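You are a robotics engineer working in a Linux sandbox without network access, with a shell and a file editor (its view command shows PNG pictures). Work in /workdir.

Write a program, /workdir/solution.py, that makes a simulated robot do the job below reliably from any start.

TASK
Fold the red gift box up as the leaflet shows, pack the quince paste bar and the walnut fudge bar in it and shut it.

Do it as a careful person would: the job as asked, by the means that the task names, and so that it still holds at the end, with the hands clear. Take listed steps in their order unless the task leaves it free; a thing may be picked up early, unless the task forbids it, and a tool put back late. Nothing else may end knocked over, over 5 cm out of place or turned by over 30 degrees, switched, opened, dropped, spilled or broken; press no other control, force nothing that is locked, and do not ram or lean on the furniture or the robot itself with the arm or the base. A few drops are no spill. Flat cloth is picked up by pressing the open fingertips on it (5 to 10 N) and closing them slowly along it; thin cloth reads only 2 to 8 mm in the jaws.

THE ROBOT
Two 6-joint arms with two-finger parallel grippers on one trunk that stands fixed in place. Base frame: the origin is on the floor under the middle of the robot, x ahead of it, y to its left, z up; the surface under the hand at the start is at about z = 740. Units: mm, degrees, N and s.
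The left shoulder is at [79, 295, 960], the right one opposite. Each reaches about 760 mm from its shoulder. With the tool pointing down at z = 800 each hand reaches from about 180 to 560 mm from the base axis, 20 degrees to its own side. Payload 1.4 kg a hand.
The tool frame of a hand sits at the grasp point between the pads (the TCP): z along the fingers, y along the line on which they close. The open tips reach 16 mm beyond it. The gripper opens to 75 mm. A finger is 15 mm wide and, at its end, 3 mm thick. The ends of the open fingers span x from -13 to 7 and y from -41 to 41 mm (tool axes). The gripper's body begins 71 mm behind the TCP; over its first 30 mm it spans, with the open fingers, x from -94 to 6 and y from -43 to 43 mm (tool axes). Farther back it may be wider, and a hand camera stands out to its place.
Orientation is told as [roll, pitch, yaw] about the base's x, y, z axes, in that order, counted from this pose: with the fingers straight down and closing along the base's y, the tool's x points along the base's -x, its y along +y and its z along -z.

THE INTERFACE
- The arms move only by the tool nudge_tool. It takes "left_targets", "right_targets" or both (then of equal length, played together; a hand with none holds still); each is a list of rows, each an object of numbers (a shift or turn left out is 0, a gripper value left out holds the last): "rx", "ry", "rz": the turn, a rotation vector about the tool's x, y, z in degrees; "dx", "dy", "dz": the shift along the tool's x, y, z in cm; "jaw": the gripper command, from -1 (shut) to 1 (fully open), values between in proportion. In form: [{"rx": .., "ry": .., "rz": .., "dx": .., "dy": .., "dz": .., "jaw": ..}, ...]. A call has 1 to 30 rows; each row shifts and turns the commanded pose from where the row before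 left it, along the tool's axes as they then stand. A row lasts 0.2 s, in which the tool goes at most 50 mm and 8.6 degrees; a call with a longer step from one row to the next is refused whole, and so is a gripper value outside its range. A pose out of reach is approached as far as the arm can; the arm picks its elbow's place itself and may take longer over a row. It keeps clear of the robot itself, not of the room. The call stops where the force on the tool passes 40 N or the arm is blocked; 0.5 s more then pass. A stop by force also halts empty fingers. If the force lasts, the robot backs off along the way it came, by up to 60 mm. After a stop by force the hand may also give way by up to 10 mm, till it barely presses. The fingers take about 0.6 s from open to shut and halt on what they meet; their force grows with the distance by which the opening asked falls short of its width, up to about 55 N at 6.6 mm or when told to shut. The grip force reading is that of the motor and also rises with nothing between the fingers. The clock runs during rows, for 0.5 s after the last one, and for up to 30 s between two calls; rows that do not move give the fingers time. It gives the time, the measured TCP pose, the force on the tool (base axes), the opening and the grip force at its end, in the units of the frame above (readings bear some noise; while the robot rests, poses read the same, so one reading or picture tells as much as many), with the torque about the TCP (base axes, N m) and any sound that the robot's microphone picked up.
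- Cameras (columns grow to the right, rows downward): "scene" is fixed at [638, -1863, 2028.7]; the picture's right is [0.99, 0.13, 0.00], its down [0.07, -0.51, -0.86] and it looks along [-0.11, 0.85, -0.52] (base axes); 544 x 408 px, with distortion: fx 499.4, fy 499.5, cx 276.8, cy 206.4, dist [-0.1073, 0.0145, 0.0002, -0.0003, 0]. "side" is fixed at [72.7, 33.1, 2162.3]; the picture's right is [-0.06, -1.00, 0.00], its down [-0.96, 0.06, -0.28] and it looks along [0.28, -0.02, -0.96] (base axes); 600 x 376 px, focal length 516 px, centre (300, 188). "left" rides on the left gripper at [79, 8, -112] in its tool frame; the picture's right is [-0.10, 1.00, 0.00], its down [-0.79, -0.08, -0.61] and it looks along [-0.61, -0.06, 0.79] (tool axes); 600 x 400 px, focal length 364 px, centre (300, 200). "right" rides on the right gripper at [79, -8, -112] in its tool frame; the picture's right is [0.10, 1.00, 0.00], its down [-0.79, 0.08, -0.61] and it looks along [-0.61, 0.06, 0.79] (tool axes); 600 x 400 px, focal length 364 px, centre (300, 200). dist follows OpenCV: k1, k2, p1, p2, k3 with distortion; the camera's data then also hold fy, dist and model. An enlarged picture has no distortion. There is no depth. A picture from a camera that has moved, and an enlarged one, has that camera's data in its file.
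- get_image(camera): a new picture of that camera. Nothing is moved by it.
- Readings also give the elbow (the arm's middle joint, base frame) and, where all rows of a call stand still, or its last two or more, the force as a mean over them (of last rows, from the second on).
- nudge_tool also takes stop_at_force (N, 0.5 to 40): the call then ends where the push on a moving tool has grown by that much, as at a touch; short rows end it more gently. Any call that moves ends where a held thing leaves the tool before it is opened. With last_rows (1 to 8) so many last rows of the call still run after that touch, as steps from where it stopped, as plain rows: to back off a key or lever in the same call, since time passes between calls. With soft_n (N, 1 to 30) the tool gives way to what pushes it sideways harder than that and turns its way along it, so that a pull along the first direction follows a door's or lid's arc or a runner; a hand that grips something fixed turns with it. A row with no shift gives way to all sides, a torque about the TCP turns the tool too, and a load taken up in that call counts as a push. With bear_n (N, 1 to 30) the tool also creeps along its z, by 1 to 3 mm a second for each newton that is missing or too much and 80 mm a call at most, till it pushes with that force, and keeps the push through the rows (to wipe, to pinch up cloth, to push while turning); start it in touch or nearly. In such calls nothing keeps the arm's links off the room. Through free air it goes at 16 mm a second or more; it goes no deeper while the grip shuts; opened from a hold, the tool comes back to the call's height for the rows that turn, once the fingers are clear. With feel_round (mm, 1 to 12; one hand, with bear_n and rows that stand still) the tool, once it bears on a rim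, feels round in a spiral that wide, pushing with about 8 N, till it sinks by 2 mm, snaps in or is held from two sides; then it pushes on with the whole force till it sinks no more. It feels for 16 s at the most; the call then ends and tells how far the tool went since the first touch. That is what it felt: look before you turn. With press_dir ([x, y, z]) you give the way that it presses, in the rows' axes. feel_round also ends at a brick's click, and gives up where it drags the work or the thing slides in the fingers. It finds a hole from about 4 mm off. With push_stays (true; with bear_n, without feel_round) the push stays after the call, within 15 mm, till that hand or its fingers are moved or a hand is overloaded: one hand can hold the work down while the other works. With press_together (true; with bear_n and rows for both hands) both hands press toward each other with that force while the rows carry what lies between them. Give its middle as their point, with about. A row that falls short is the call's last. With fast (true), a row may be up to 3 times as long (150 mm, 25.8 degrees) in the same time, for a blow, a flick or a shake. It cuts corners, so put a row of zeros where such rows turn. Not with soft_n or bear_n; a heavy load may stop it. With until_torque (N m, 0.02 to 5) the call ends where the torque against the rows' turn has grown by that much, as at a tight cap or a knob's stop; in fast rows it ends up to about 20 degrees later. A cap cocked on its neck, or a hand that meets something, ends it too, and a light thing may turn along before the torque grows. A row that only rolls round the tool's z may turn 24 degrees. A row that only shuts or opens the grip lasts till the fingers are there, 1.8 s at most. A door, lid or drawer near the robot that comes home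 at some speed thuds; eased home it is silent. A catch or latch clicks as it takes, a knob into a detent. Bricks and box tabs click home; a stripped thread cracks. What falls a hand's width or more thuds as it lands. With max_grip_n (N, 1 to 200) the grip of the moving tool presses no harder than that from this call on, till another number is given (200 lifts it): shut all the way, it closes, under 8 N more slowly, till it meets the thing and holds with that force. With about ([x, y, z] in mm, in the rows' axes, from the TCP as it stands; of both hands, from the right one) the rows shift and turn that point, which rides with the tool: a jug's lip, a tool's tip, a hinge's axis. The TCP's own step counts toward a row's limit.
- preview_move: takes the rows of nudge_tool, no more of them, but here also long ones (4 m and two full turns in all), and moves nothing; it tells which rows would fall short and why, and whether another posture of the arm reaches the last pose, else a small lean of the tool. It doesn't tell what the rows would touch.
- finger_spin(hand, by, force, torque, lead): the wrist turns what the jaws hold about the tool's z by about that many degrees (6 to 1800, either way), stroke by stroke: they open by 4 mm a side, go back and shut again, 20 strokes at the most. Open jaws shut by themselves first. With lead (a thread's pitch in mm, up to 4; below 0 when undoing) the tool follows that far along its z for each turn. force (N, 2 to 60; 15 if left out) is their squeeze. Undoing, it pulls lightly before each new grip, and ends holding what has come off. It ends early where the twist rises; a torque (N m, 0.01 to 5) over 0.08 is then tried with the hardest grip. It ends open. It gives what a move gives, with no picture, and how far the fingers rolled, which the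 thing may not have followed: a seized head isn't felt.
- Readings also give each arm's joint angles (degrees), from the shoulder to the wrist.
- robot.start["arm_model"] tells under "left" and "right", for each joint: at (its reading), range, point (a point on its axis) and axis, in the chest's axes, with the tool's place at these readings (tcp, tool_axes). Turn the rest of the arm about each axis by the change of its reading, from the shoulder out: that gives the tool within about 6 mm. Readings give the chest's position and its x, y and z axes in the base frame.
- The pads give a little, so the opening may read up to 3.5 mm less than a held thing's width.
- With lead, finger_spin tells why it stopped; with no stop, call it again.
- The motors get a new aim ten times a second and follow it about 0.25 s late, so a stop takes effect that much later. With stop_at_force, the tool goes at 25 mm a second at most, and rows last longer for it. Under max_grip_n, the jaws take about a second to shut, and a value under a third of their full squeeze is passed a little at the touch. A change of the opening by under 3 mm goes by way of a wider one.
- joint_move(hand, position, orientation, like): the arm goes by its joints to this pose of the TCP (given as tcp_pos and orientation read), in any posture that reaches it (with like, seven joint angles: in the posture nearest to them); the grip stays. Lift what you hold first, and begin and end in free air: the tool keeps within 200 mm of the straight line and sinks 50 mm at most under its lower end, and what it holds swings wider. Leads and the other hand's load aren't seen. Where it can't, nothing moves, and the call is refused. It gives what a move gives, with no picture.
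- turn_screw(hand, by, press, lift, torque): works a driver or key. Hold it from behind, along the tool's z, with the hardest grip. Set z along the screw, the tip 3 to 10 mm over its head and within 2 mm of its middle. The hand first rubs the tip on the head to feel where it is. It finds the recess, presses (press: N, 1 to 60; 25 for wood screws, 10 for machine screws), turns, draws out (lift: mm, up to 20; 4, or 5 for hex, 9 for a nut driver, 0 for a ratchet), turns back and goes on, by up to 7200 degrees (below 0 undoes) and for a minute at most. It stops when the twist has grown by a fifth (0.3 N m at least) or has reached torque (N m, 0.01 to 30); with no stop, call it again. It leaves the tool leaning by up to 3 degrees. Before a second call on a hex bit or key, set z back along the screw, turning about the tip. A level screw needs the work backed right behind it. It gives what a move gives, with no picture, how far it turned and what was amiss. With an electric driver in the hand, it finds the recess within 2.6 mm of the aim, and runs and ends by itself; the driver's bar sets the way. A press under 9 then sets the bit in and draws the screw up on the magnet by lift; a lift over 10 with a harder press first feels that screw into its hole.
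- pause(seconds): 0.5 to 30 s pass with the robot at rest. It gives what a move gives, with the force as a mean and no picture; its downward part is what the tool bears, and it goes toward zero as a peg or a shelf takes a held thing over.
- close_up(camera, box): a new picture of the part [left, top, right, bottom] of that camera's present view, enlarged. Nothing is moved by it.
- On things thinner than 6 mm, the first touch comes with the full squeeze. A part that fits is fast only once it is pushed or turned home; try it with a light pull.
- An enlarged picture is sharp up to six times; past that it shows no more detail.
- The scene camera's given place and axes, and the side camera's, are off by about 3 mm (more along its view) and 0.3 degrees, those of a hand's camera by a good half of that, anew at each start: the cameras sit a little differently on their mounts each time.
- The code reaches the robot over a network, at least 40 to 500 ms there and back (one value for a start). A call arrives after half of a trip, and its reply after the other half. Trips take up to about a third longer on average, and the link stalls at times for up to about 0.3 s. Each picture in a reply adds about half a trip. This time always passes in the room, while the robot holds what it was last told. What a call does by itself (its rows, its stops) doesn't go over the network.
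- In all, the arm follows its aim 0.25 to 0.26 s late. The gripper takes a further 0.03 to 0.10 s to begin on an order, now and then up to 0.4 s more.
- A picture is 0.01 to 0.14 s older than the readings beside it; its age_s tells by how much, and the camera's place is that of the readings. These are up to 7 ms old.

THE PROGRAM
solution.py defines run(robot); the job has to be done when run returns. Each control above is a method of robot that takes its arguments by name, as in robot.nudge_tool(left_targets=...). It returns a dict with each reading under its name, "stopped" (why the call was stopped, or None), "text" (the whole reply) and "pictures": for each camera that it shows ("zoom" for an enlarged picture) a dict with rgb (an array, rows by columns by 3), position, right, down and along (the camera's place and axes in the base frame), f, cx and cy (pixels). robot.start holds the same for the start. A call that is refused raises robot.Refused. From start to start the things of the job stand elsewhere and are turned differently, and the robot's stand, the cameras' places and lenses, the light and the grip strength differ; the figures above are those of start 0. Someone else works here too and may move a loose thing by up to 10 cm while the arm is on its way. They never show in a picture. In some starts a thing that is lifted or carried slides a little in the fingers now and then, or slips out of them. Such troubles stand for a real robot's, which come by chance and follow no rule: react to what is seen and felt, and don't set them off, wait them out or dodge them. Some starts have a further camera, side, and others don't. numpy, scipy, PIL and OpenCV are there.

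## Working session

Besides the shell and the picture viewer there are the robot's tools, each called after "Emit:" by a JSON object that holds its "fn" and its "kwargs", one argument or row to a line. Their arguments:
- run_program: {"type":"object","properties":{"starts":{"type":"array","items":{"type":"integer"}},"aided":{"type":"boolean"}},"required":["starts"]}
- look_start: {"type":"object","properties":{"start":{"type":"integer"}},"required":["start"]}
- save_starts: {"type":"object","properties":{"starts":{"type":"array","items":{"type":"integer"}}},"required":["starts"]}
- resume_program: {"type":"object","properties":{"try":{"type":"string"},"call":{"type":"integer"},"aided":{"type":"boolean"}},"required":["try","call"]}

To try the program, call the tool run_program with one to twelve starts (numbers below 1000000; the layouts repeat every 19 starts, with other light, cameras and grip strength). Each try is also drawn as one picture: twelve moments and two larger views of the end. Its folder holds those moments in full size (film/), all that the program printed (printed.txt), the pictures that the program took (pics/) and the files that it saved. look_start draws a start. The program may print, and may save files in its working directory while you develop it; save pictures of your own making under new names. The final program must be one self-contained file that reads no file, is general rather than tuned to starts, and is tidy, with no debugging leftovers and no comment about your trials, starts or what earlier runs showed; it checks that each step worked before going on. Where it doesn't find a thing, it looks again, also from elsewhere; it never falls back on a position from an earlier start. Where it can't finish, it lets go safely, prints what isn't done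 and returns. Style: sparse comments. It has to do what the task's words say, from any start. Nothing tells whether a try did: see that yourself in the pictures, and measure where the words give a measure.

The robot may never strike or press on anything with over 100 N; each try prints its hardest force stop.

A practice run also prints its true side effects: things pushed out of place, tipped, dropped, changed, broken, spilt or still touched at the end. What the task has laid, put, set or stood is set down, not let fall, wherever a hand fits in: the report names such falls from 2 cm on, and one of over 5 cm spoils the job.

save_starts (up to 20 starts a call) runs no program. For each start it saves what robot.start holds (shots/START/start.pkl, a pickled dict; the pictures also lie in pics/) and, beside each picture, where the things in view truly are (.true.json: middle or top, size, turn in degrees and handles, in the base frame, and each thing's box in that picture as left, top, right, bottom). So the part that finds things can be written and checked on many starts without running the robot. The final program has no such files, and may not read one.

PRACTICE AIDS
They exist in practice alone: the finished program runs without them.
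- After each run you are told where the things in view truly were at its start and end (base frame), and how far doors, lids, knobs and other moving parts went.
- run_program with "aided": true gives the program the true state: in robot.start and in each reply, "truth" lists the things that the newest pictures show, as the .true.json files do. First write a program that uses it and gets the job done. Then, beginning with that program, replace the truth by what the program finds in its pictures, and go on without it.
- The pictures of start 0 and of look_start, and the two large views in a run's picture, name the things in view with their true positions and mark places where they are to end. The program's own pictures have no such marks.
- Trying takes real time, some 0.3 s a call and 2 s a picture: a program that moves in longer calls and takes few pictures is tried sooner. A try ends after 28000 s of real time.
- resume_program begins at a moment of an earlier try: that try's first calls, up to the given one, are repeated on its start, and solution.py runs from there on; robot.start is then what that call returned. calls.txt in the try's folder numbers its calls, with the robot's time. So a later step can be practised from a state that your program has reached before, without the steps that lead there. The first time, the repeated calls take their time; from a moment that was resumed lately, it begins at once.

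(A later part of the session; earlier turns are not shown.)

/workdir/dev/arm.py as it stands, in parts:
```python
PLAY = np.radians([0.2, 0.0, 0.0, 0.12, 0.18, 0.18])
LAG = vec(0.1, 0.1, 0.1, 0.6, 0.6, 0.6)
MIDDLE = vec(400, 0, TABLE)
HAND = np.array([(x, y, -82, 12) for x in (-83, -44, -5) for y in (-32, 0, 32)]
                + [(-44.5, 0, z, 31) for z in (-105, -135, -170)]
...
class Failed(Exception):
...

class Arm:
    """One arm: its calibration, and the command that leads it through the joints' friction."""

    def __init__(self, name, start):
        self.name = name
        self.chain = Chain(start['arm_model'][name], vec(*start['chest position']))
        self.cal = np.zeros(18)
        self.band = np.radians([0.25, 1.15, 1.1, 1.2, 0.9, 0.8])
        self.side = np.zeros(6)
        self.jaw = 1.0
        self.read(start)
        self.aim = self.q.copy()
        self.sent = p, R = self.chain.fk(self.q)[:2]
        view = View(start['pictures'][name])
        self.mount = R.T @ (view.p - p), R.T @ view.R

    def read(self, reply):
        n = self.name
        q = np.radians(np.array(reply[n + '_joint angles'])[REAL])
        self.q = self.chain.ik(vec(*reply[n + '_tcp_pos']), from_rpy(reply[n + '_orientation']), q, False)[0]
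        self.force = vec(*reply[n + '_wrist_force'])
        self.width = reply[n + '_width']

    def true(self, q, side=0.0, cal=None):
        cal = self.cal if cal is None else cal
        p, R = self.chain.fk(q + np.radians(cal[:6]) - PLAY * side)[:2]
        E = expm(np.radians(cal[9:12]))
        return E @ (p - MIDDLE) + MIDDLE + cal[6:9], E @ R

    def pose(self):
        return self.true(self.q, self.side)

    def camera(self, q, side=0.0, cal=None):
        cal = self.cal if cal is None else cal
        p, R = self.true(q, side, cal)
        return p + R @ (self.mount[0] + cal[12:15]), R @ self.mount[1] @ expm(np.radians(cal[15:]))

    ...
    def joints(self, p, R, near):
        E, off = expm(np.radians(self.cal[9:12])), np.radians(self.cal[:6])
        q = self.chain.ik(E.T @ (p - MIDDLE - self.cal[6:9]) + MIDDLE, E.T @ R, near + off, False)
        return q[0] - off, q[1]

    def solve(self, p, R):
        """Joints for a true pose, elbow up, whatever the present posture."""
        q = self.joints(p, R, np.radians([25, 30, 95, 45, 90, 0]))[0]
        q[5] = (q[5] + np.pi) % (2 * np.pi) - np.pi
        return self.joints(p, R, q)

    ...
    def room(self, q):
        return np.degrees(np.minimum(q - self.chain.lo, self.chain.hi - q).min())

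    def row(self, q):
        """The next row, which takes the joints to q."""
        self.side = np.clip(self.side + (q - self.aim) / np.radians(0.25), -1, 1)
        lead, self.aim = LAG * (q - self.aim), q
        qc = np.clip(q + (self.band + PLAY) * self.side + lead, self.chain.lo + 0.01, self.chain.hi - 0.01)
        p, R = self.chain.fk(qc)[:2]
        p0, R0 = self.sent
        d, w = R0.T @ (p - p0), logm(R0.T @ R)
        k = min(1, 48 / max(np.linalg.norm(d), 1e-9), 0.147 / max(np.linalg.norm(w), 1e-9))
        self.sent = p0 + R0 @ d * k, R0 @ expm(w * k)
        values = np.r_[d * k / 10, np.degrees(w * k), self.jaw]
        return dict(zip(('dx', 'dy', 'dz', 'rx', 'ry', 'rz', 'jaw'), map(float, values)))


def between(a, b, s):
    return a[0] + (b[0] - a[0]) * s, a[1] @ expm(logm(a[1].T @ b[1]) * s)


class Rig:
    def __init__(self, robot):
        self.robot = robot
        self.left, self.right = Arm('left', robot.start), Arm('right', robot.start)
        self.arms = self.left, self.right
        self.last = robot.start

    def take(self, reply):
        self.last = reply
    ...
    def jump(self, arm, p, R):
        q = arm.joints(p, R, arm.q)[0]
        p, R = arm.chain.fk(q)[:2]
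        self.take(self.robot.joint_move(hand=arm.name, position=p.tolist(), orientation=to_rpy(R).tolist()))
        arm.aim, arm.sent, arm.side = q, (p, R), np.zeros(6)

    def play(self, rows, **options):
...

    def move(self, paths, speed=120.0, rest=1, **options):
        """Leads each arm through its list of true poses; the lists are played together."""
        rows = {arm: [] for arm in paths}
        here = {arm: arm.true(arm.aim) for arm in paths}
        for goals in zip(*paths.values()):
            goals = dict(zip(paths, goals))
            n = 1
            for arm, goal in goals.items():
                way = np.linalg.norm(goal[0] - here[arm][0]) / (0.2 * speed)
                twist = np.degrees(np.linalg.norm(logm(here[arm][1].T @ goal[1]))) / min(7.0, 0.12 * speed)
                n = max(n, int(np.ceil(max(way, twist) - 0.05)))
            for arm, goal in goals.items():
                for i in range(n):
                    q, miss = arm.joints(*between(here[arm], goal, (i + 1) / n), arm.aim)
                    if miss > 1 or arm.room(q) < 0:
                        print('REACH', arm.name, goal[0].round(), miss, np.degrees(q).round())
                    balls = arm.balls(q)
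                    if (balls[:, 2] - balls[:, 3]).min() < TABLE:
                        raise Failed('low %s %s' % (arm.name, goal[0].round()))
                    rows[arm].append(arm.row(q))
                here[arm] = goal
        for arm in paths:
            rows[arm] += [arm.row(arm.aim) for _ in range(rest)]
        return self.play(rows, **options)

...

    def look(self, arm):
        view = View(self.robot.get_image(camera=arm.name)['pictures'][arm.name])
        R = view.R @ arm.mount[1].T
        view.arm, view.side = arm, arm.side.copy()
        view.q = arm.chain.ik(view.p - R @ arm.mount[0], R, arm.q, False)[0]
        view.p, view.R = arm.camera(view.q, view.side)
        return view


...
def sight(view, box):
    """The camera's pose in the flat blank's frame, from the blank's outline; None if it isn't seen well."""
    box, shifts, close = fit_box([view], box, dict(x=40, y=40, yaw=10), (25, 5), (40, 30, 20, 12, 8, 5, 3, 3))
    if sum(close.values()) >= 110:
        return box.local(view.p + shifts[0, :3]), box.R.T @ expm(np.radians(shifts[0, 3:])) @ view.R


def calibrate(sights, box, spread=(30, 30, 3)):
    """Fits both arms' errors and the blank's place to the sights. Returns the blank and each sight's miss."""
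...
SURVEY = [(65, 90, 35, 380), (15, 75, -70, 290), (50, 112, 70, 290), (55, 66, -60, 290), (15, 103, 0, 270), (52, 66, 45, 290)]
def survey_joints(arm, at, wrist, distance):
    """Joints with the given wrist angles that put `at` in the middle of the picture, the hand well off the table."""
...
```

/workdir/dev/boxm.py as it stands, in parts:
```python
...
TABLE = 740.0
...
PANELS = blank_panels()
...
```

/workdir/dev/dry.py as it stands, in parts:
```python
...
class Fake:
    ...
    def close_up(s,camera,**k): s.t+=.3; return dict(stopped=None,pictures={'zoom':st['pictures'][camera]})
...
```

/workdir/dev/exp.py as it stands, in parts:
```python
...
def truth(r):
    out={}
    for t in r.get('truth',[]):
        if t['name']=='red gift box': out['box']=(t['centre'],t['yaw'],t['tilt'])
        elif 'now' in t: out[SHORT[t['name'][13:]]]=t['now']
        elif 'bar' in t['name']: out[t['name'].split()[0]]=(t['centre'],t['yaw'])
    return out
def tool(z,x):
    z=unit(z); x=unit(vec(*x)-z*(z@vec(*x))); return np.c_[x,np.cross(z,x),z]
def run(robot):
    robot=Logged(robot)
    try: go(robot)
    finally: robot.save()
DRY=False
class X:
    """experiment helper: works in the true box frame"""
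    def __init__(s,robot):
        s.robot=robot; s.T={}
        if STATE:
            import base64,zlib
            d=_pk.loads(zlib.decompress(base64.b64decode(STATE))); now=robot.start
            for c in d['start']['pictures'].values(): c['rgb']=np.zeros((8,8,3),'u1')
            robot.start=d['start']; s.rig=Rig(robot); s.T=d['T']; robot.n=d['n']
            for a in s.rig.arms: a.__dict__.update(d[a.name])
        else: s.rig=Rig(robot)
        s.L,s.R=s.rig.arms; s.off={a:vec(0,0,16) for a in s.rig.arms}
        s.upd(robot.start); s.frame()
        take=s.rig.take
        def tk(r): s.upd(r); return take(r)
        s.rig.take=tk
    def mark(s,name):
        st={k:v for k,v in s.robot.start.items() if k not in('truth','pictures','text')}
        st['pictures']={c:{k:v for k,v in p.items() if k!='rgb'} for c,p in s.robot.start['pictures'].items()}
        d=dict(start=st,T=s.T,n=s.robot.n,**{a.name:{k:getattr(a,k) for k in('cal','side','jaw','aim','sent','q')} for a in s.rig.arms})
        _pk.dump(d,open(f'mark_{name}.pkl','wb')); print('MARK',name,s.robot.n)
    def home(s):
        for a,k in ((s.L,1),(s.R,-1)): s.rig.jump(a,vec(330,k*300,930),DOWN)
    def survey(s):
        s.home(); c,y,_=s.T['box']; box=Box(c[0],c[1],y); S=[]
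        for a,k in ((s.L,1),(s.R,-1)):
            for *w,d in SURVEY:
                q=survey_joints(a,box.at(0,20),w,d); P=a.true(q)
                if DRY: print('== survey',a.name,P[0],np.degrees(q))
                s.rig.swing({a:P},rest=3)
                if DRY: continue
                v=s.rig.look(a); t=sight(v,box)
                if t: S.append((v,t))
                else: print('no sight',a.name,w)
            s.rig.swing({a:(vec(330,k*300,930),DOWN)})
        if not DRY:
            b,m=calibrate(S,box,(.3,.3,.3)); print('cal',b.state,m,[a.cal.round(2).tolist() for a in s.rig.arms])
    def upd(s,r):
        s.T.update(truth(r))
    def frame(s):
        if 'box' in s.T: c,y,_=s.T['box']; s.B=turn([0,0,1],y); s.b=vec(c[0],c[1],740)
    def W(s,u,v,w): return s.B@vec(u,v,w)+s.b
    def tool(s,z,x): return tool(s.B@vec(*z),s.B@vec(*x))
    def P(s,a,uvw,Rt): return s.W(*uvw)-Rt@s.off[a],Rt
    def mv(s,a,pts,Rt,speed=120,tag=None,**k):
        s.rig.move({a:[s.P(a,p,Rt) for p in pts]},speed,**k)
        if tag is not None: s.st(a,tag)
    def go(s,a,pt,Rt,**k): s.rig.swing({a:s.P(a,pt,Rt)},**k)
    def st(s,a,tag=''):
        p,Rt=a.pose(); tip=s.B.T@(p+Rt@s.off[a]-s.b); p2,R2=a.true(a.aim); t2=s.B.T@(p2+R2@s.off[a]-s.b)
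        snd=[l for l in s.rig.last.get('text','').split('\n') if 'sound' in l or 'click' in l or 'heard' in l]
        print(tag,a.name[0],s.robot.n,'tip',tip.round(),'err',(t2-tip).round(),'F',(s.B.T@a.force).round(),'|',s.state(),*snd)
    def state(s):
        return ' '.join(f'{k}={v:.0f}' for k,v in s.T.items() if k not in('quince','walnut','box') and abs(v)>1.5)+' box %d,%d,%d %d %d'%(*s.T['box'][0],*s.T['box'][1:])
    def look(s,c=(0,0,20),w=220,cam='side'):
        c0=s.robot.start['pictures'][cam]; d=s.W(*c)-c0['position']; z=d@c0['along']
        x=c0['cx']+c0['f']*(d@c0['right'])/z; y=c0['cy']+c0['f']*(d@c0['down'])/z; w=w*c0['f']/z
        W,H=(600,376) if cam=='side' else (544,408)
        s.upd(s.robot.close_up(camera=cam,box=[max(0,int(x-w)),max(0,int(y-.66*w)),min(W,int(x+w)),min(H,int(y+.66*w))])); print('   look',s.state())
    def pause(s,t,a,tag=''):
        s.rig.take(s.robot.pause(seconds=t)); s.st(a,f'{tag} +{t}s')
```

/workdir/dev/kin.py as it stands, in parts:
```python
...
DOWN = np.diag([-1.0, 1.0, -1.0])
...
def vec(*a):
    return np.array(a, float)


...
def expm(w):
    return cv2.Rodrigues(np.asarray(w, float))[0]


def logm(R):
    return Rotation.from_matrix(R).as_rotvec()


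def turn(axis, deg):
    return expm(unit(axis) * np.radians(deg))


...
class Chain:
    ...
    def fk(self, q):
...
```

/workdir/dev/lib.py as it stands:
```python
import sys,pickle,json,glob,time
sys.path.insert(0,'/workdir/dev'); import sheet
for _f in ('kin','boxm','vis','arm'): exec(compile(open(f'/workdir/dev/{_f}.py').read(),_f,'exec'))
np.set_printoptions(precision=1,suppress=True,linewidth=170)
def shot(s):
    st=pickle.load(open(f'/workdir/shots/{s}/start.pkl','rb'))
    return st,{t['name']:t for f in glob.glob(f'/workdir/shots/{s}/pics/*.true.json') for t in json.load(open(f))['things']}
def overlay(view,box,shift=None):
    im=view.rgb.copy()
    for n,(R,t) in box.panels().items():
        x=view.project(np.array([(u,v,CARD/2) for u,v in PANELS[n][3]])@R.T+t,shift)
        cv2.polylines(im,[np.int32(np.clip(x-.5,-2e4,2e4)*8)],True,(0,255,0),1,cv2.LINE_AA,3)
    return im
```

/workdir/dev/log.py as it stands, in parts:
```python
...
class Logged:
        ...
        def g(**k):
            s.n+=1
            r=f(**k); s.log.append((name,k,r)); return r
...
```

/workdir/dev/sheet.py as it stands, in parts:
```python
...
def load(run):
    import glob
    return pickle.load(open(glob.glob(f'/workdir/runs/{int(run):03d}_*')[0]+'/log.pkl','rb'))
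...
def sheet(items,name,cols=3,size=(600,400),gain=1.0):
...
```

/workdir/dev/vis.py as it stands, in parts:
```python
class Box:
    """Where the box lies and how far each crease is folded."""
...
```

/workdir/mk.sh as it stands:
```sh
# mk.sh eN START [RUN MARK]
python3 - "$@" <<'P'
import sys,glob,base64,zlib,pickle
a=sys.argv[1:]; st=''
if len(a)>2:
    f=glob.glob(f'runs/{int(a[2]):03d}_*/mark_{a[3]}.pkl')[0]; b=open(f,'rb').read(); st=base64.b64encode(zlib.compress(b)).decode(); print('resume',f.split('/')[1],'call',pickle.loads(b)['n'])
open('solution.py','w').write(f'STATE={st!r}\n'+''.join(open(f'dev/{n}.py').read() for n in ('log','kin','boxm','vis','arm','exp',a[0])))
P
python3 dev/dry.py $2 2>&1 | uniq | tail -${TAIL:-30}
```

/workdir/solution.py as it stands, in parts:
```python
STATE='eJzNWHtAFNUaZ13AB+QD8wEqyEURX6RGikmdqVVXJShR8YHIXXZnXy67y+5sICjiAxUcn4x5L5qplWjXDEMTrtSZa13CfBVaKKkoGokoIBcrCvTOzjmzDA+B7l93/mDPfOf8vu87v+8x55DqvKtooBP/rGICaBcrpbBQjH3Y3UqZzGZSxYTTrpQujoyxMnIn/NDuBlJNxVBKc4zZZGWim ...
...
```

View /workdir/pics/leaf.png

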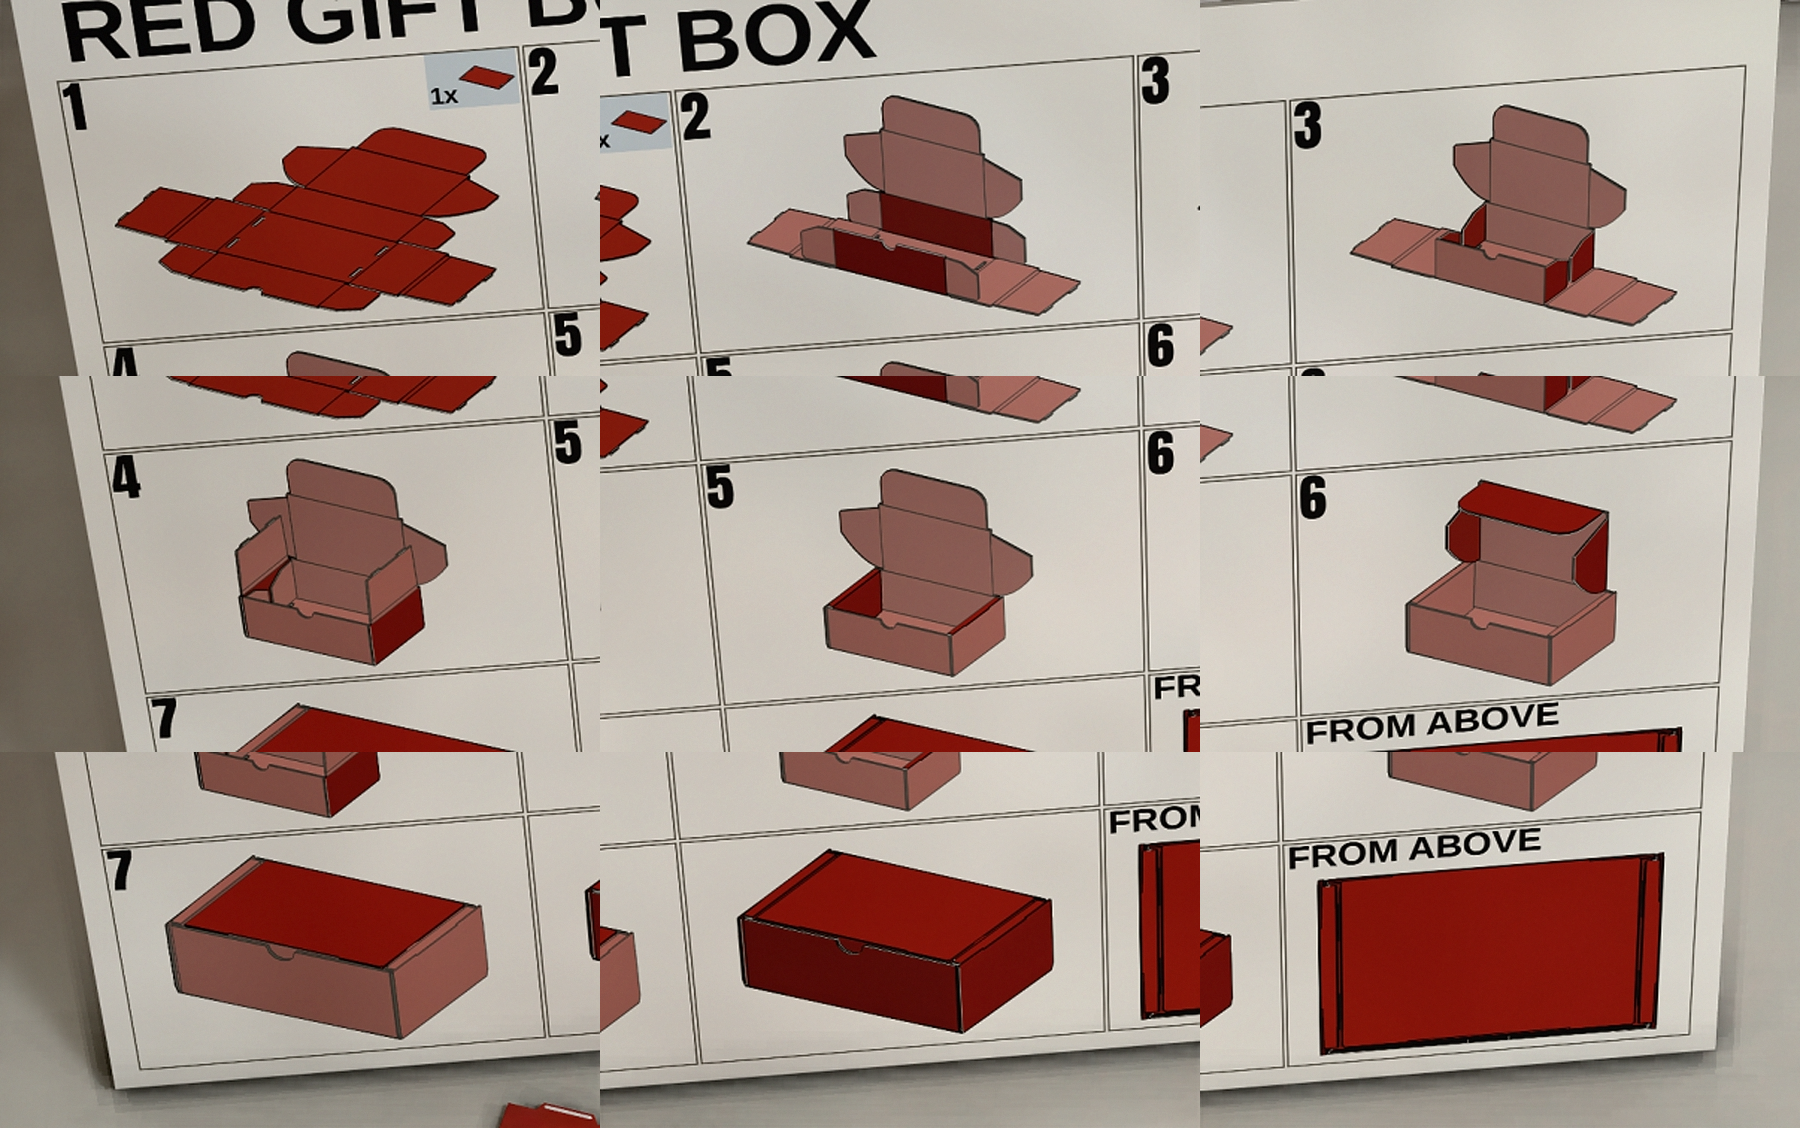

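View /workdir/pics/blank.png

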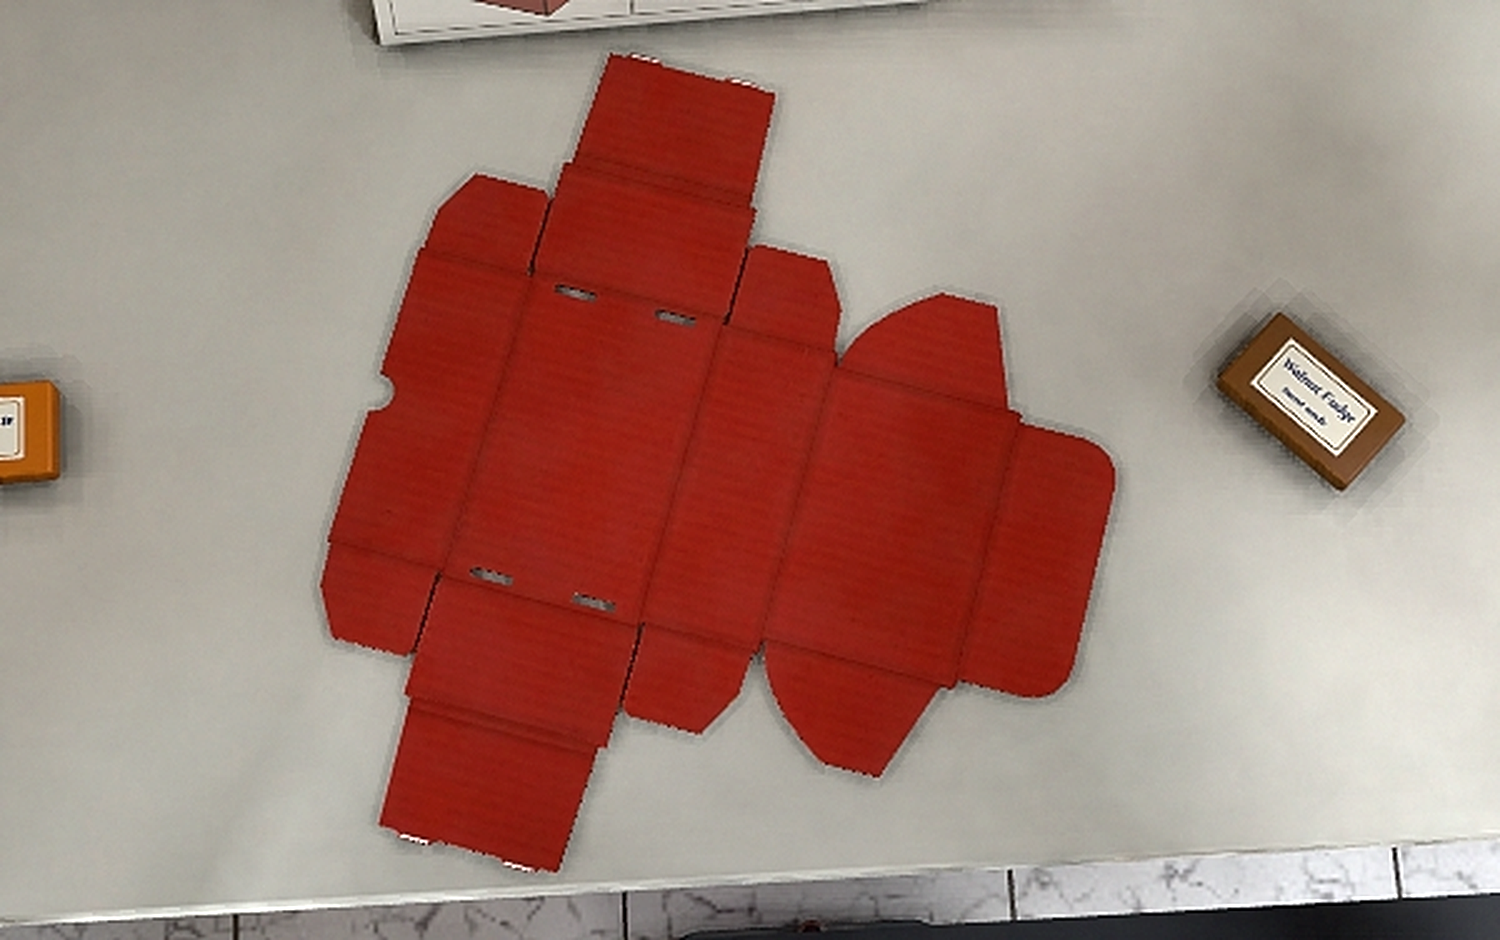

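View /workdir/runs/020_start12/film.png

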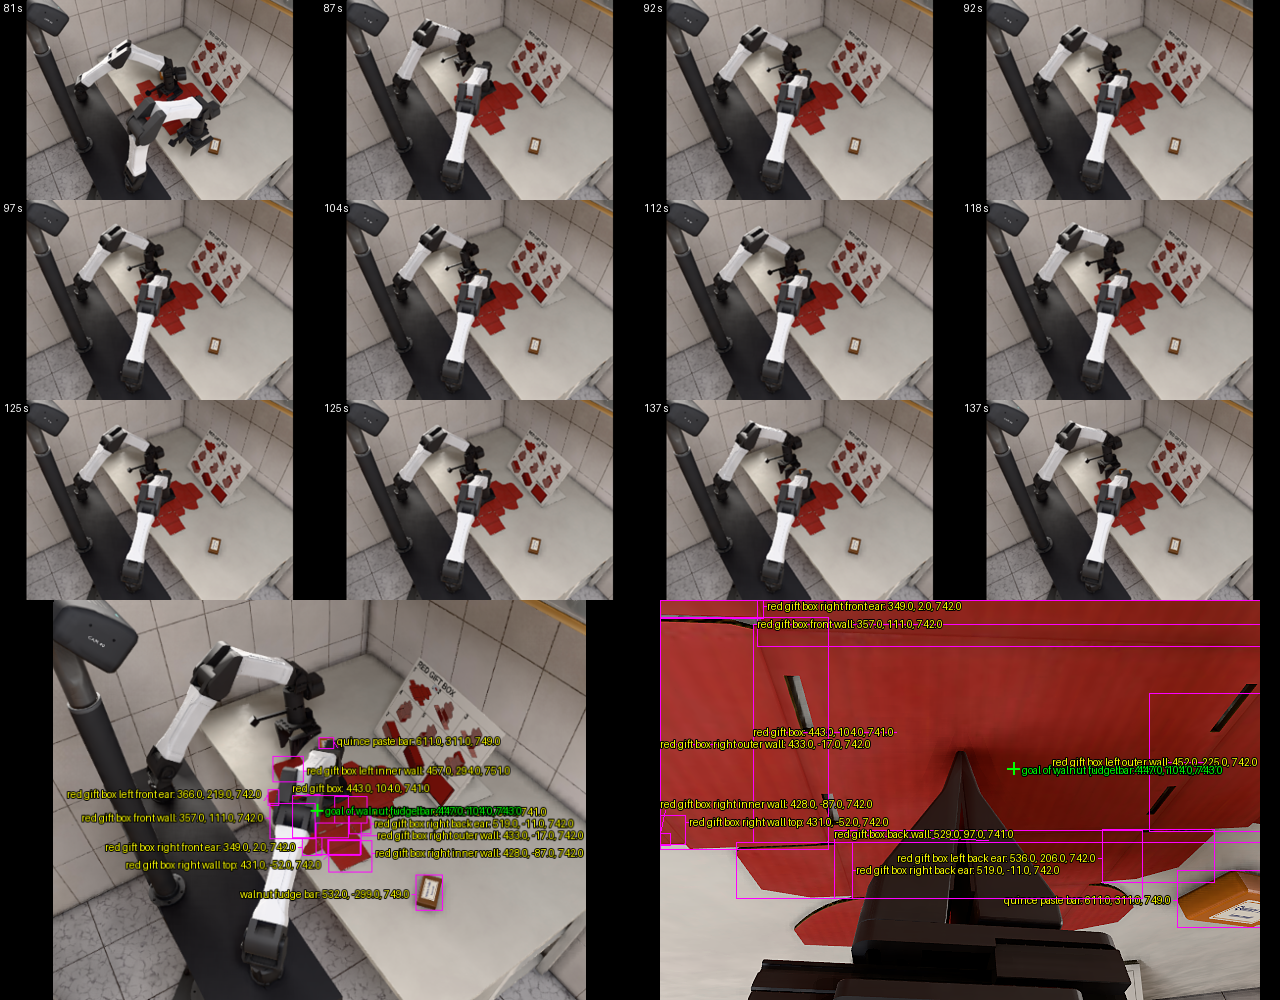

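```bash
cd /workdir; python3 - <<'P'
import json,glob
t=json.load(open(glob.glob('shots/12/pics/*side*.true.json')[0]))
for x in t['things'][:8]: print(x)
import sys; sys.path.insert(0,'dev'); import sheet
l=sheet.load(20); print(l[10][2]['text']); print(l[10][2].keys())
P
sed -n 1,200p dev/t12.py
```

```text
{'name': 'red gift box', 'centre': [442.0, 135.0, 741.0], 'size': [176.0, 108.0, 3.0], 'yaw': -96.0, 'tilt': 0, 'foot_top_z': [740.0, 743.0], 'box': [186, 198, 272, 263]}
{'name': 'quince paste bar', 'centre': [611.0, 311.0, 749.0], 'size': [90.0, 52.0, 19.0], 'yaw': 65.0, 'tilt': 0, 'foot_top_z': [740.0, 759.0], 'box': [111, 180, 154, 204]}
{'name': 'red gift box inside', 'top': [446.0, 135.0, 743.0], 'size': [132.0, 81.0], 'yaw': -96.0}
{'name': 'walnut fudge bar', 'centre': [532.0, -299.0, 749.0], 'size': [90.0, 52.0, 19.0], 'yaw': 38.0, 'tilt': 0, 'foot_top_z': [740.0, 759.0], 'box': [360, 111, 403, 146]}
{'name': 'red gift box left inner wall', 'centre': [463.0, 326.0, 741.0], 'handles': [[465.0, 350.0, 741.0]], 'moves': 'turns', 'axis': [0.99, -0.11, 0.0], 'pivot': [459.0, 294.0, 741.0], 'now': 0.0, 'shut_open': [90.0, 0.0], 'box': [129, 228, 165, 278]}
{'name': 'red gift box left front ear', 'centre': [369.0, 253.0, 741.0], 'handles': [[375.0, 270.0, 741.0]], 'moves': 'turns', 'axis': [0.99, -0.11, 0.0], 'pivot': [364.0, 229.0, 741.0], 'now': -0.0, 'shut_open': [90.0, 0.0], 'box': [177, 264, 204, 292]}
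{'name': 'red gift box left wall top', 'centre': [459.0, 291.0, 741.0], 'moves': 'turns', 'axis': [0.99, -0.11, 0.0], 'pivot': [459.0, 287.0, 741.0], 'now': 0.0, 'shut_open': [90.0, 0.0], 'box': [156, 227, 168, 271]}
{'name': 'red gift box left outer wall', 'centre': [455.0, 255.0, 741.0], 'moves': 'turns', 'axis': [0.99, -0.11, 0.0], 'pivot': [451.0, 223.0, 741.0], 'now': -0.0, 'shut_open': [90.0, 0.0], 'box': [158, 218, 196, 272]}
time_s: 98.7
left_tcp_pos: [448.9, 267.0, 805.7]
left_orientation: [-10.0, 2.1, -6.5]
left_wrist_force: [-0.1, 0.3, -2.3]
left_wrist_torque: [0.11, -0.04, -0.05]
left_width: 74.5
left_grip_force: 0.1
left_joint angles: [1.3, 47.1, 0.0, 79.6, 56.3, 80.2, -5.3]
left_elbow: [273.7, 295.8, 1139.8]
right_tcp_pos: [434.3, 78.2, 760.1]
right_orientation: [8.4, -10.7, -9.5]
right_wrist_force: [-3.6, -3.3, 12.2]
right_wrist_torque: [-0.09, 0.04, 0.01]
right_width: 0.0
right_grip_force: 44.2
right_joint angles: [42.6, 65.5, 0.0, 53.9, 47.4, 93.2, 51.0]
right_elbow: [249.4, -123.5, 1068.3]
left joints allow a turn about the tool's z of: [110.0, -120.0]
chest position: [-0.1, 0.0, 960.0]
chest axes: [[1.0, 0.0, 0.0002], [0.0, 1.0, 0.0001], [-0.0002, -0.0001, 1.0]]
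dict_keys(['stopped', 'text', 'time_s', 'left_tcp_pos', 'left_orientation', 'left_wrist_force', 'left_wrist_torque', 'left_width', 'left_grip_force', 'left_joint angles', 'left_elbow', 'right_tcp_pos', 'right_orientation', 'right_wrist_force', 'right_wrist_torque', 'right_width', 'right_grip_force', 'right_joint angles', 'right_elbow', "left joints allow a turn about the tool's z of", 'chest position', 'chest axes', 'truth', 'pictures'])
from lib import *
def trace(logs):
    st=logs[0][2]; rig=Rig(type('R',(),{'start':st})); arms={a.name:a for a in rig.arms}
    sent={a.name:a.sent for a in rig.arms}; qc={h:a.q.copy() for h,a in arms.items()}; out=[]
    for i,(n,k,r) in enumerate(logs):
        if n=='joint_move': sent[k['hand']]=vec(*k['position']),from_rpy(k['orientation']); qc[k['hand']]=arms[k['hand']].solve(*sent[k['hand']])[0]; rig.take(r)
        if n=='nudge_tool':
            q0={h:a.q.copy() for h,a in arms.items()}; rig.take(r)
            for h,a in arms.items():
                Q=[qc[h]]
                for w in k.get(h+'_targets',[]):
                    p,R=sent[h]; sent[h]=p+R@vec(w['dx'],w['dy'],w['dz'])*10,R@expm(np.radians([w['rx'],w['ry'],w['rz']]))
                    qc[h]=a.chain.ik(*sent[h],qc[h])[0]; Q.append(qc[h])
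                if len(Q)>1: out.append((i,h,np.array(Q),q0[h],a.q.copy(),a.force.copy()))
    return out
if __name__=='__main__':
    l10=sheet.load(10); l14=sheet.load(14); l15=sheet.load(15)
    for i,h,Q,q0,q,F in trace(l10+l14[1:21]+l15[1:]):
        if h=='left': print(i,len(Q)-1,'q',np.degrees(q).round(),'moved',np.degrees(q-q0),'last',np.degrees(Q[-1]-Q[-2]),'err',np.degrees(Q[-1]-q))
```

```bash
cd /workdir; cp dev/arm.py dev/arm_old.py; python3 - <<'P'
s=open('dev/arm.py').read()
s=s.replace('''MIDDLE = vec(400, 0, TABLE)
''','''STIFF = vec(80, 80, 80, 10, 10, 10) * 1000
TIP = vec(0, 0, 16)
MIDDLE = vec(400, 0, TABLE)
''')
s=s.replace('''class Arm:
''','''class Step:
    """A pose of a hand, told by a working point on it (`tip`, tool axes), and the force to exert there."""

    def __init__(self, at, R, push=(0, 0, 0), jaw=None, tip=TIP, speed=None):
        self.at, self.R, self.push, self.jaw, self.tip, self.speed = at, R, vec(*push), jaw, vec(*tip), speed
        self.p = at - R @ self.tip

    def but(self, shift=(0, 0, 0), **changes):
        same = dict(at=self.at + shift, R=self.R, push=self.push, jaw=self.jaw, tip=self.tip)
        return Step(**{**same, **changes})


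def hand(camera, pitch=0.0, roll=0.0):
    """Fingers down with the camera at that azimuth; the body then leans to the tool's y (roll) and x (pitch)."""
    return turn((0, 0, 1), camera - 180) @ DOWN @ turn((1, 0, 0), roll) @ turn((0, 1, 0), -pitch)


class Frame:
    """The box's frame, mirrored in u if side is -1, so that one routine serves both sides."""

    def __init__(self, box, side=1):
        self.R, self.t, self.flip = box.R * (side, 1, 1), box.t, vec(1, side, 1)

    def at(self, *uvw):
        return self.R @ vec(*uvw) + self.t

    def local(self, p):
        return (p - self.t) @ self.R

    def __call__(self, at, R, push=(0, 0, 0), jaw=None, tip=TIP, speed=None):
        return Step(self.at(*at), self.R @ R * self.flip, self.R @ vec(*push), jaw, self.flip * tip, speed)


class Arm:
''',1)
s=s.replace('''        self.aim = self.q.copy()
        self.sent = p, R = self.chain.fk(self.q)[:2]
''','''        self.sent = p, R = self.chain.fk(self.q)[:2]
        self.rest_at(self.q)
''')
s=s.replace('''    def read(self, reply):''','''    def rest_at(self, q):
        self.aim, self.want, self.side, self.trim = q, q, np.zeros(6), np.zeros(6)
        self.push, self.tip = np.zeros(3), TIP

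    def read(self, reply):''')
s=s.replace('''        self.side = np.zeros(6)
        self.jaw''','''        self.jaw''')
s=s.replace('''    def camera(self''','''    def point(self):
        p, R = self.pose()
        return p + R @ self.tip

    def step(self):
        """Where the arm is meant to be now."""
        p, R = self.true(self.aim)
        return Step(p + R @ self.tip, R, self.push, self.jaw, self.tip)

    def jacobian(self):
        _, R, J, _ = self.chain.fk(self.aim)
        return np.vstack([J[:3] + np.cross(J[3:].T, R @ self.tip).T, J[3:]])

    def camera(self''')
a=s.index('    def row(self, q):'); b=s.index('        p, R = self.chain.fk(qc)[:2]')
s=s[:a]+'''    def row(self, q):
        """The next row, which takes the joints to q and bends their springs for the wanted push."""
        lead, self.aim = LAG * (q - self.aim), q
        want = q + self.jacobian()[:3].T @ self.push / STIFF + self.trim
        self.side, self.want = np.clip(self.side + (want - self.want) / np.radians(0.25), -1, 1), want
        qc = np.clip(want + (self.band + PLAY) * self.side + lead, self.chain.lo + 0.01, self.chain.hi - 0.01)
'''+s[b:]
a=s.index('def between'); b=s.index('class Rig')
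s=s[:a]+s[b:]
s=s.replace('''        arm.aim, arm.sent, arm.side = q, (p, R), np.zeros(6)
''','''        arm.sent = p, R
        arm.rest_at(q)
''')
a=s.index('    def move(self'); b=s.index('    def look(self')
s=s[:a]+'''    def move(self, paths, speed=120.0, rest=1, trimmed=False, **options):
        """Leads each arm through its list of steps; the lists are played together."""
        rows = {arm: [] for arm in paths}
        for goals in zip(*paths.values()):
            n, starts = 1, []
            for arm, goal in zip(paths, goals):
                arm.tip = goal.tip
                here, pace = arm.step(), goal.speed or speed
                twist = logm(here.R.T @ goal.R)
                starts.append((here, twist, arm.trim))
                n = max(n, np.linalg.norm(goal.at - here.at) / (0.2 * pace), np.linalg.norm(goal.push - here.push) / 5,
                        np.degrees(np.linalg.norm(twist)) / min(6.5, 0.15 * pace),
                        0 if goal.jaw is None else 1.5 * abs(goal.jaw - here.jaw))
            n = int(np.ceil(n - 0.05))
            for arm, goal, (here, twist, trim) in zip(paths, goals, starts):
                for s in np.arange(1, n + 1) / n:
                    R = here.R @ expm(twist * s)
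                    q, miss = arm.joints(here.at + (goal.at - here.at) * s - R @ goal.tip, R, arm.aim)
                    if miss > 1 or arm.room(q) < 0:
                        print('REACH', arm.name, goal.at.round(), miss, np.degrees(q).round())
                    balls = arm.balls(q)
                    if (balls[:, 2] - balls[:, 3]).min() < TABLE:
                        raise Failed('low %s %s' % (arm.name, goal.at.round()))
                    arm.push, arm.trim = here.push + (goal.push - here.push) * s, trim * (1 if trimmed else 1 - s)
                    if goal.jaw is not None:
                        arm.jaw = here.jaw + (goal.jaw - here.jaw) * s
                    rows[arm].append(arm.row(q))
        for arm in paths:
            rows[arm] += [arm.row(arm.aim) for _ in range(rest)]
        return self.play(rows, **options)

    def settle(self, arms, within=1.0, tries=2, loose=None, gain=0.9):
        """Trims the commands until the working points are where they are meant to be, except along `loose`."""
        for _ in range(tries):
            rows = {}
            for arm in arms:
                goal = arm.step()
                e, w = goal.at - arm.point(), logm(goal.R @ arm.pose()[1].T)
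                if loose is not None:
                    e = e - loose * (e @ loose)
                if np.linalg.norm(e) > within or np.linalg.norm(w) > 0.025 * within:
                    arm.trim = arm.trim + gain * np.linalg.solve(arm.jacobian(), np.r_[e, w])
                    rows[arm] = [arm.row(arm.aim) for _ in range(2)]
            if not rows:
                break
            self.play(rows)

    def swing(self, goals, speed=250.0, rest=1):
        """Takes the arms through free air to these steps, straight in the joints' space."""
        ends = {arm: arm.solve(goal.p, goal.R) for arm, goal in goals.items()}
        n = 1
        for arm, (q, miss) in ends.items():
            if miss > 1 or arm.room(q) < 0:
                print('REACH', arm.name, goals[arm].at.round(), miss, np.degrees(q).round())
            poses = [arm.true(arm.aim + (q - arm.aim) * s) for s in np.linspace(0, 1, 11)]
            for a, b in zip(poses, poses[1:]):
                n = max(n, 10 * np.linalg.norm(b[0] - a[0]) / (0.18 * speed), 10 * np.degrees(np.linalg.norm(logm(a[1].T @ b[1]))) / 7.5)
            arm.push, arm.trim, arm.tip = np.zeros(3), np.zeros(6), goals[arm].tip
            if goals[arm].jaw is not None:
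                arm.jaw = goals[arm].jaw
        steps = np.linspace(0, 1, int(np.ceil(n)) + 1)[1:].tolist() + [1] * rest
        return self.play({arm: [arm.row(q0 + (q - q0) * s) for q0 in [arm.aim] for s in steps] for arm, (q, _) in ends.items()})

'''+s[b:]
open('dev/arm.py','w').write(s)

s=open('dev/exp.py').read()
a=s.index('def tool('); b=s.index('def run(')
s=s[:a]+s[b:]
a=s.index('class X:')
s=s[:a]+'''class X:
    """experiment helper: works in the true box frame"""
    def __init__(s,robot):
        s.robot=robot; s.T={}; s.extra={}
        if STATE:
            import base64,zlib
            d=_pk.loads(zlib.decompress(base64.b64decode(STATE))); now=robot.start
            for c in d['start']['pictures'].values(): c['rgb']=np.zeros((8,8,3),'u1')
            robot.start=d['start']; s.rig=Rig(robot); s.T=d['T']; robot.n=d['n']; s.extra=d.get('extra',{})
            for a in s.rig.arms:
                a.rest_at(d[a.name]['aim']); a.__dict__.update(d[a.name])
        else: s.rig=Rig(robot)
        s.L,s.R=s.rig.arms
        s.upd(robot.start)
        take=s.rig.take
        def tk(r): s.upd(r); return take(r)
        s.rig.take=tk
    def mark(s,name):
        st={k:v for k,v in s.robot.start.items() if k not in('truth','pictures','text')}
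        st['pictures']={c:{k:v for k,v in p.items() if k!='rgb'} for c,p in s.robot.start['pictures'].items()}
        d=dict(start=st,T=s.T,n=s.robot.n,extra=s.extra,**{a.name:{k:getattr(a,k) for k in('cal','side','jaw','aim','sent','q','want','trim','push','tip')} for a in s.rig.arms})
        _pk.dump(d,open(f'mark_{name}.pkl','wb')); print('MARK',name,s.robot.n)
    def home(s):
        for a,k in ((s.L,1),(s.R,-1)): s.rig.jump(a,vec(330,k*300,930),DOWN)
    def survey(s):
        s.home(); box=s.box(); S=[]
        for a,k in ((s.L,1),(s.R,-1)):
            for *w,d in SURVEY:
                q=survey_joints(a,box.at(0,20),w,d); P=a.true(q)
                s.rig.swing({a:Step(*P,tip=(0,0,0))},rest=3)
                if DRY: continue
                v=s.rig.look(a); t=sight(v,box)
                if t: S.append((v,t))
                else: print('no sight',a.name,w)
            s.rig.swing({a:Step(vec(330,k*300,930),DOWN)})
        if not DRY:
            b,m=calibrate(S,box,(.3,.3,.3)); print('cal',b.state,m,[a.cal.round(2).tolist() for a in s.rig.arms])
    def upd(s,r):
        s.T.update(truth(r))
    def box(s):
        c,y,_=s.T['box']; return Box(c[0],c[1],y,**{k:v for k,v in s.T.items() if k in PANELS})
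    def F(s,side=1): return Frame(s.box(),side)
    def mv(s,a,steps,speed=120,tag=None,**k):
        s.rig.move({a:steps},speed,**k)
        if tag is not None: s.st(a,tag)
    def go(s,a,step,**k): s.rig.swing({a:step},**k)
    def st(s,a,tag=''):
        b=s.box(); tip=b.local(a.point()); g=a.step(); w=np.degrees(logm(g.R@a.pose()[1].T))@b.R
        snd=[l for l in s.rig.last.get('text','').split('\\n') if 'sound' in l or 'click' in l or 'heard' in l]
        i=lambda v:'(%d %d %d)'%tuple(np.round(v))
        print(tag,a.name[0],s.robot.n,'tip',i(tip),'err',i(b.local(g.at)-tip),'rot',i(w),'F',i(a.force@b.R),'w%.1f'%a.width,'|',s.state(),*snd)
    def state(s):
        return ' '.join(f'{k}={v:.0f}' for k,v in s.T.items() if k not in('quince','walnut','box') and abs(v)>0.5)+' box %d,%d,%d %d %d'%(*s.T['box'][0],*s.T['box'][1:])
    def look(s,c=(0,0,20),w=220,cam='side'):
        c0=s.robot.start['pictures'][cam]; d=s.box().at(*c)-c0['position']; z=d@c0['along']
        x=c0['cx']+c0['f']*(d@c0['right'])/z; y=c0['cy']+c0['f']*(d@c0['down'])/z; w=w*c0['f']/z
        W,H=(600,376) if cam=='side' else (544,408)
        s.upd(s.robot.close_up(camera=cam,box=[max(0,int(x-w)),max(0,int(y-.66*w)),min(W,int(x+w)),min(H,int(y+.66*w))])); print('   look',s.state())
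    def pause(s,t,a,tag=''):
        s.rig.take(s.robot.pause(seconds=t)); s.st(a,f'{tag} +{t}s')
'''
open('dev/exp.py','w').write(s)
P
cat > dev/e11.py <<'P'
def go(robot):
    x=X(robot); L,R=x.L,x.R; rig=x.rig
    x.look((0,-80,0),170)
    F=x.F(1); H=hand(0,30,-5); T=(7,0,16.5)
    x.go(L,x.F(-1)((50,-125,70),hand(0,30,11),jaw=1,tip=(7,37.5,16.5)))
    x.go(R,F((50,-5,50),H,jaw=-1,tip=T)); x.mv(R,[F((50,-5,2),H,tip=T)],60,'touch'); rig.settle([R],loose=vec(0,0,1)); x.st(R,'settled')
    x.mv(R,[F((50,-5,2),H,(0,0,-25),tip=T)],60,'press',trimmed=True)
    def arc(F,r,th,rad,tan,Hh,tip,**k):
        t=np.radians(th); e=vec(0,-np.cos(t),np.sin(t)); n=vec(0,np.sin(t),np.cos(t))
        return F(vec(50,-54.1,1.3)+r*e-1.3*n,Hh,-rad*e+tan*n,tip=tip,**k)
    for pitch,roll,N,speed in ((30,8,12,60),(30,8,12,60),(10,8,12,100),(10,8,15,100)):
        F=x.F(-1); Hh=hand(0,pitch,roll); T=(7,37.5,16.5)
        print('==',pitch,roll,N,speed)
        x.mv(L,[F((50,-126,30),Hh,jaw=1,tip=T),F((50,-126,0),Hh,tip=T),F((50,-126,0),Hh,(0,0,-4),tip=T)],70,'down')
        x.mv(L,[F((50,-119,0),Hh,(0,3,-4),tip=T),F((50,-119,0),Hh,(0,N+2,-3),tip=T)],40,'in')
        x.mv(L,[arc(F,65,th,N,min(6,th/4),Hh,T) for th in (3,10,20,30)]+[arc(F,65,42,N*.5,6,Hh,T)],speed,'up')
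        x.mv(L,[arc(F,65,20,0,0,Hh,T),F((50,-135,30),Hh,tip=T)],80,'off')
        if x.T['front']>8: break
    else:
        if not DRY: return
    x.mark('lifted')
    for top in (60,75,90,105,117,125):
        F=x.F(-1); Hh=hand(0,30,40); T=(7,-3,16); th0=max(12,x.T['front']-6)
        x.mv(L,[arc(F,85,th0,0,0,Hh,T,jaw=-1),arc(F,55,th0,0,0,Hh,T)],80)
        x.mv(L,[arc(F,55,th,0,min(7,(th-th0)/4),Hh,T) for th in np.linspace(th0,top,6)[1:]],60,top)
        rig.settle([L],tries=1); x.st(L,' settled')
        if top==117: x.pause(5,L); x.look((0,-50,0),200,'scene')
        x.mv(L,[arc(F,55,top-20,0,1,Hh,T),arc(F,55,top-40,0,0,Hh,T),arc(F,85,max(15,top-60),0,0,Hh,T)],80,'   released')
    x.pause(10,L); x.st(R); x.mark('front')
P
sh mk.sh e11 12 10 dragged
```

```text
resume 010_start12 call 49
== 30 8 12 60
== 10 8 12 100
== 10 8 15 100
sim time 106.00000000000055
```

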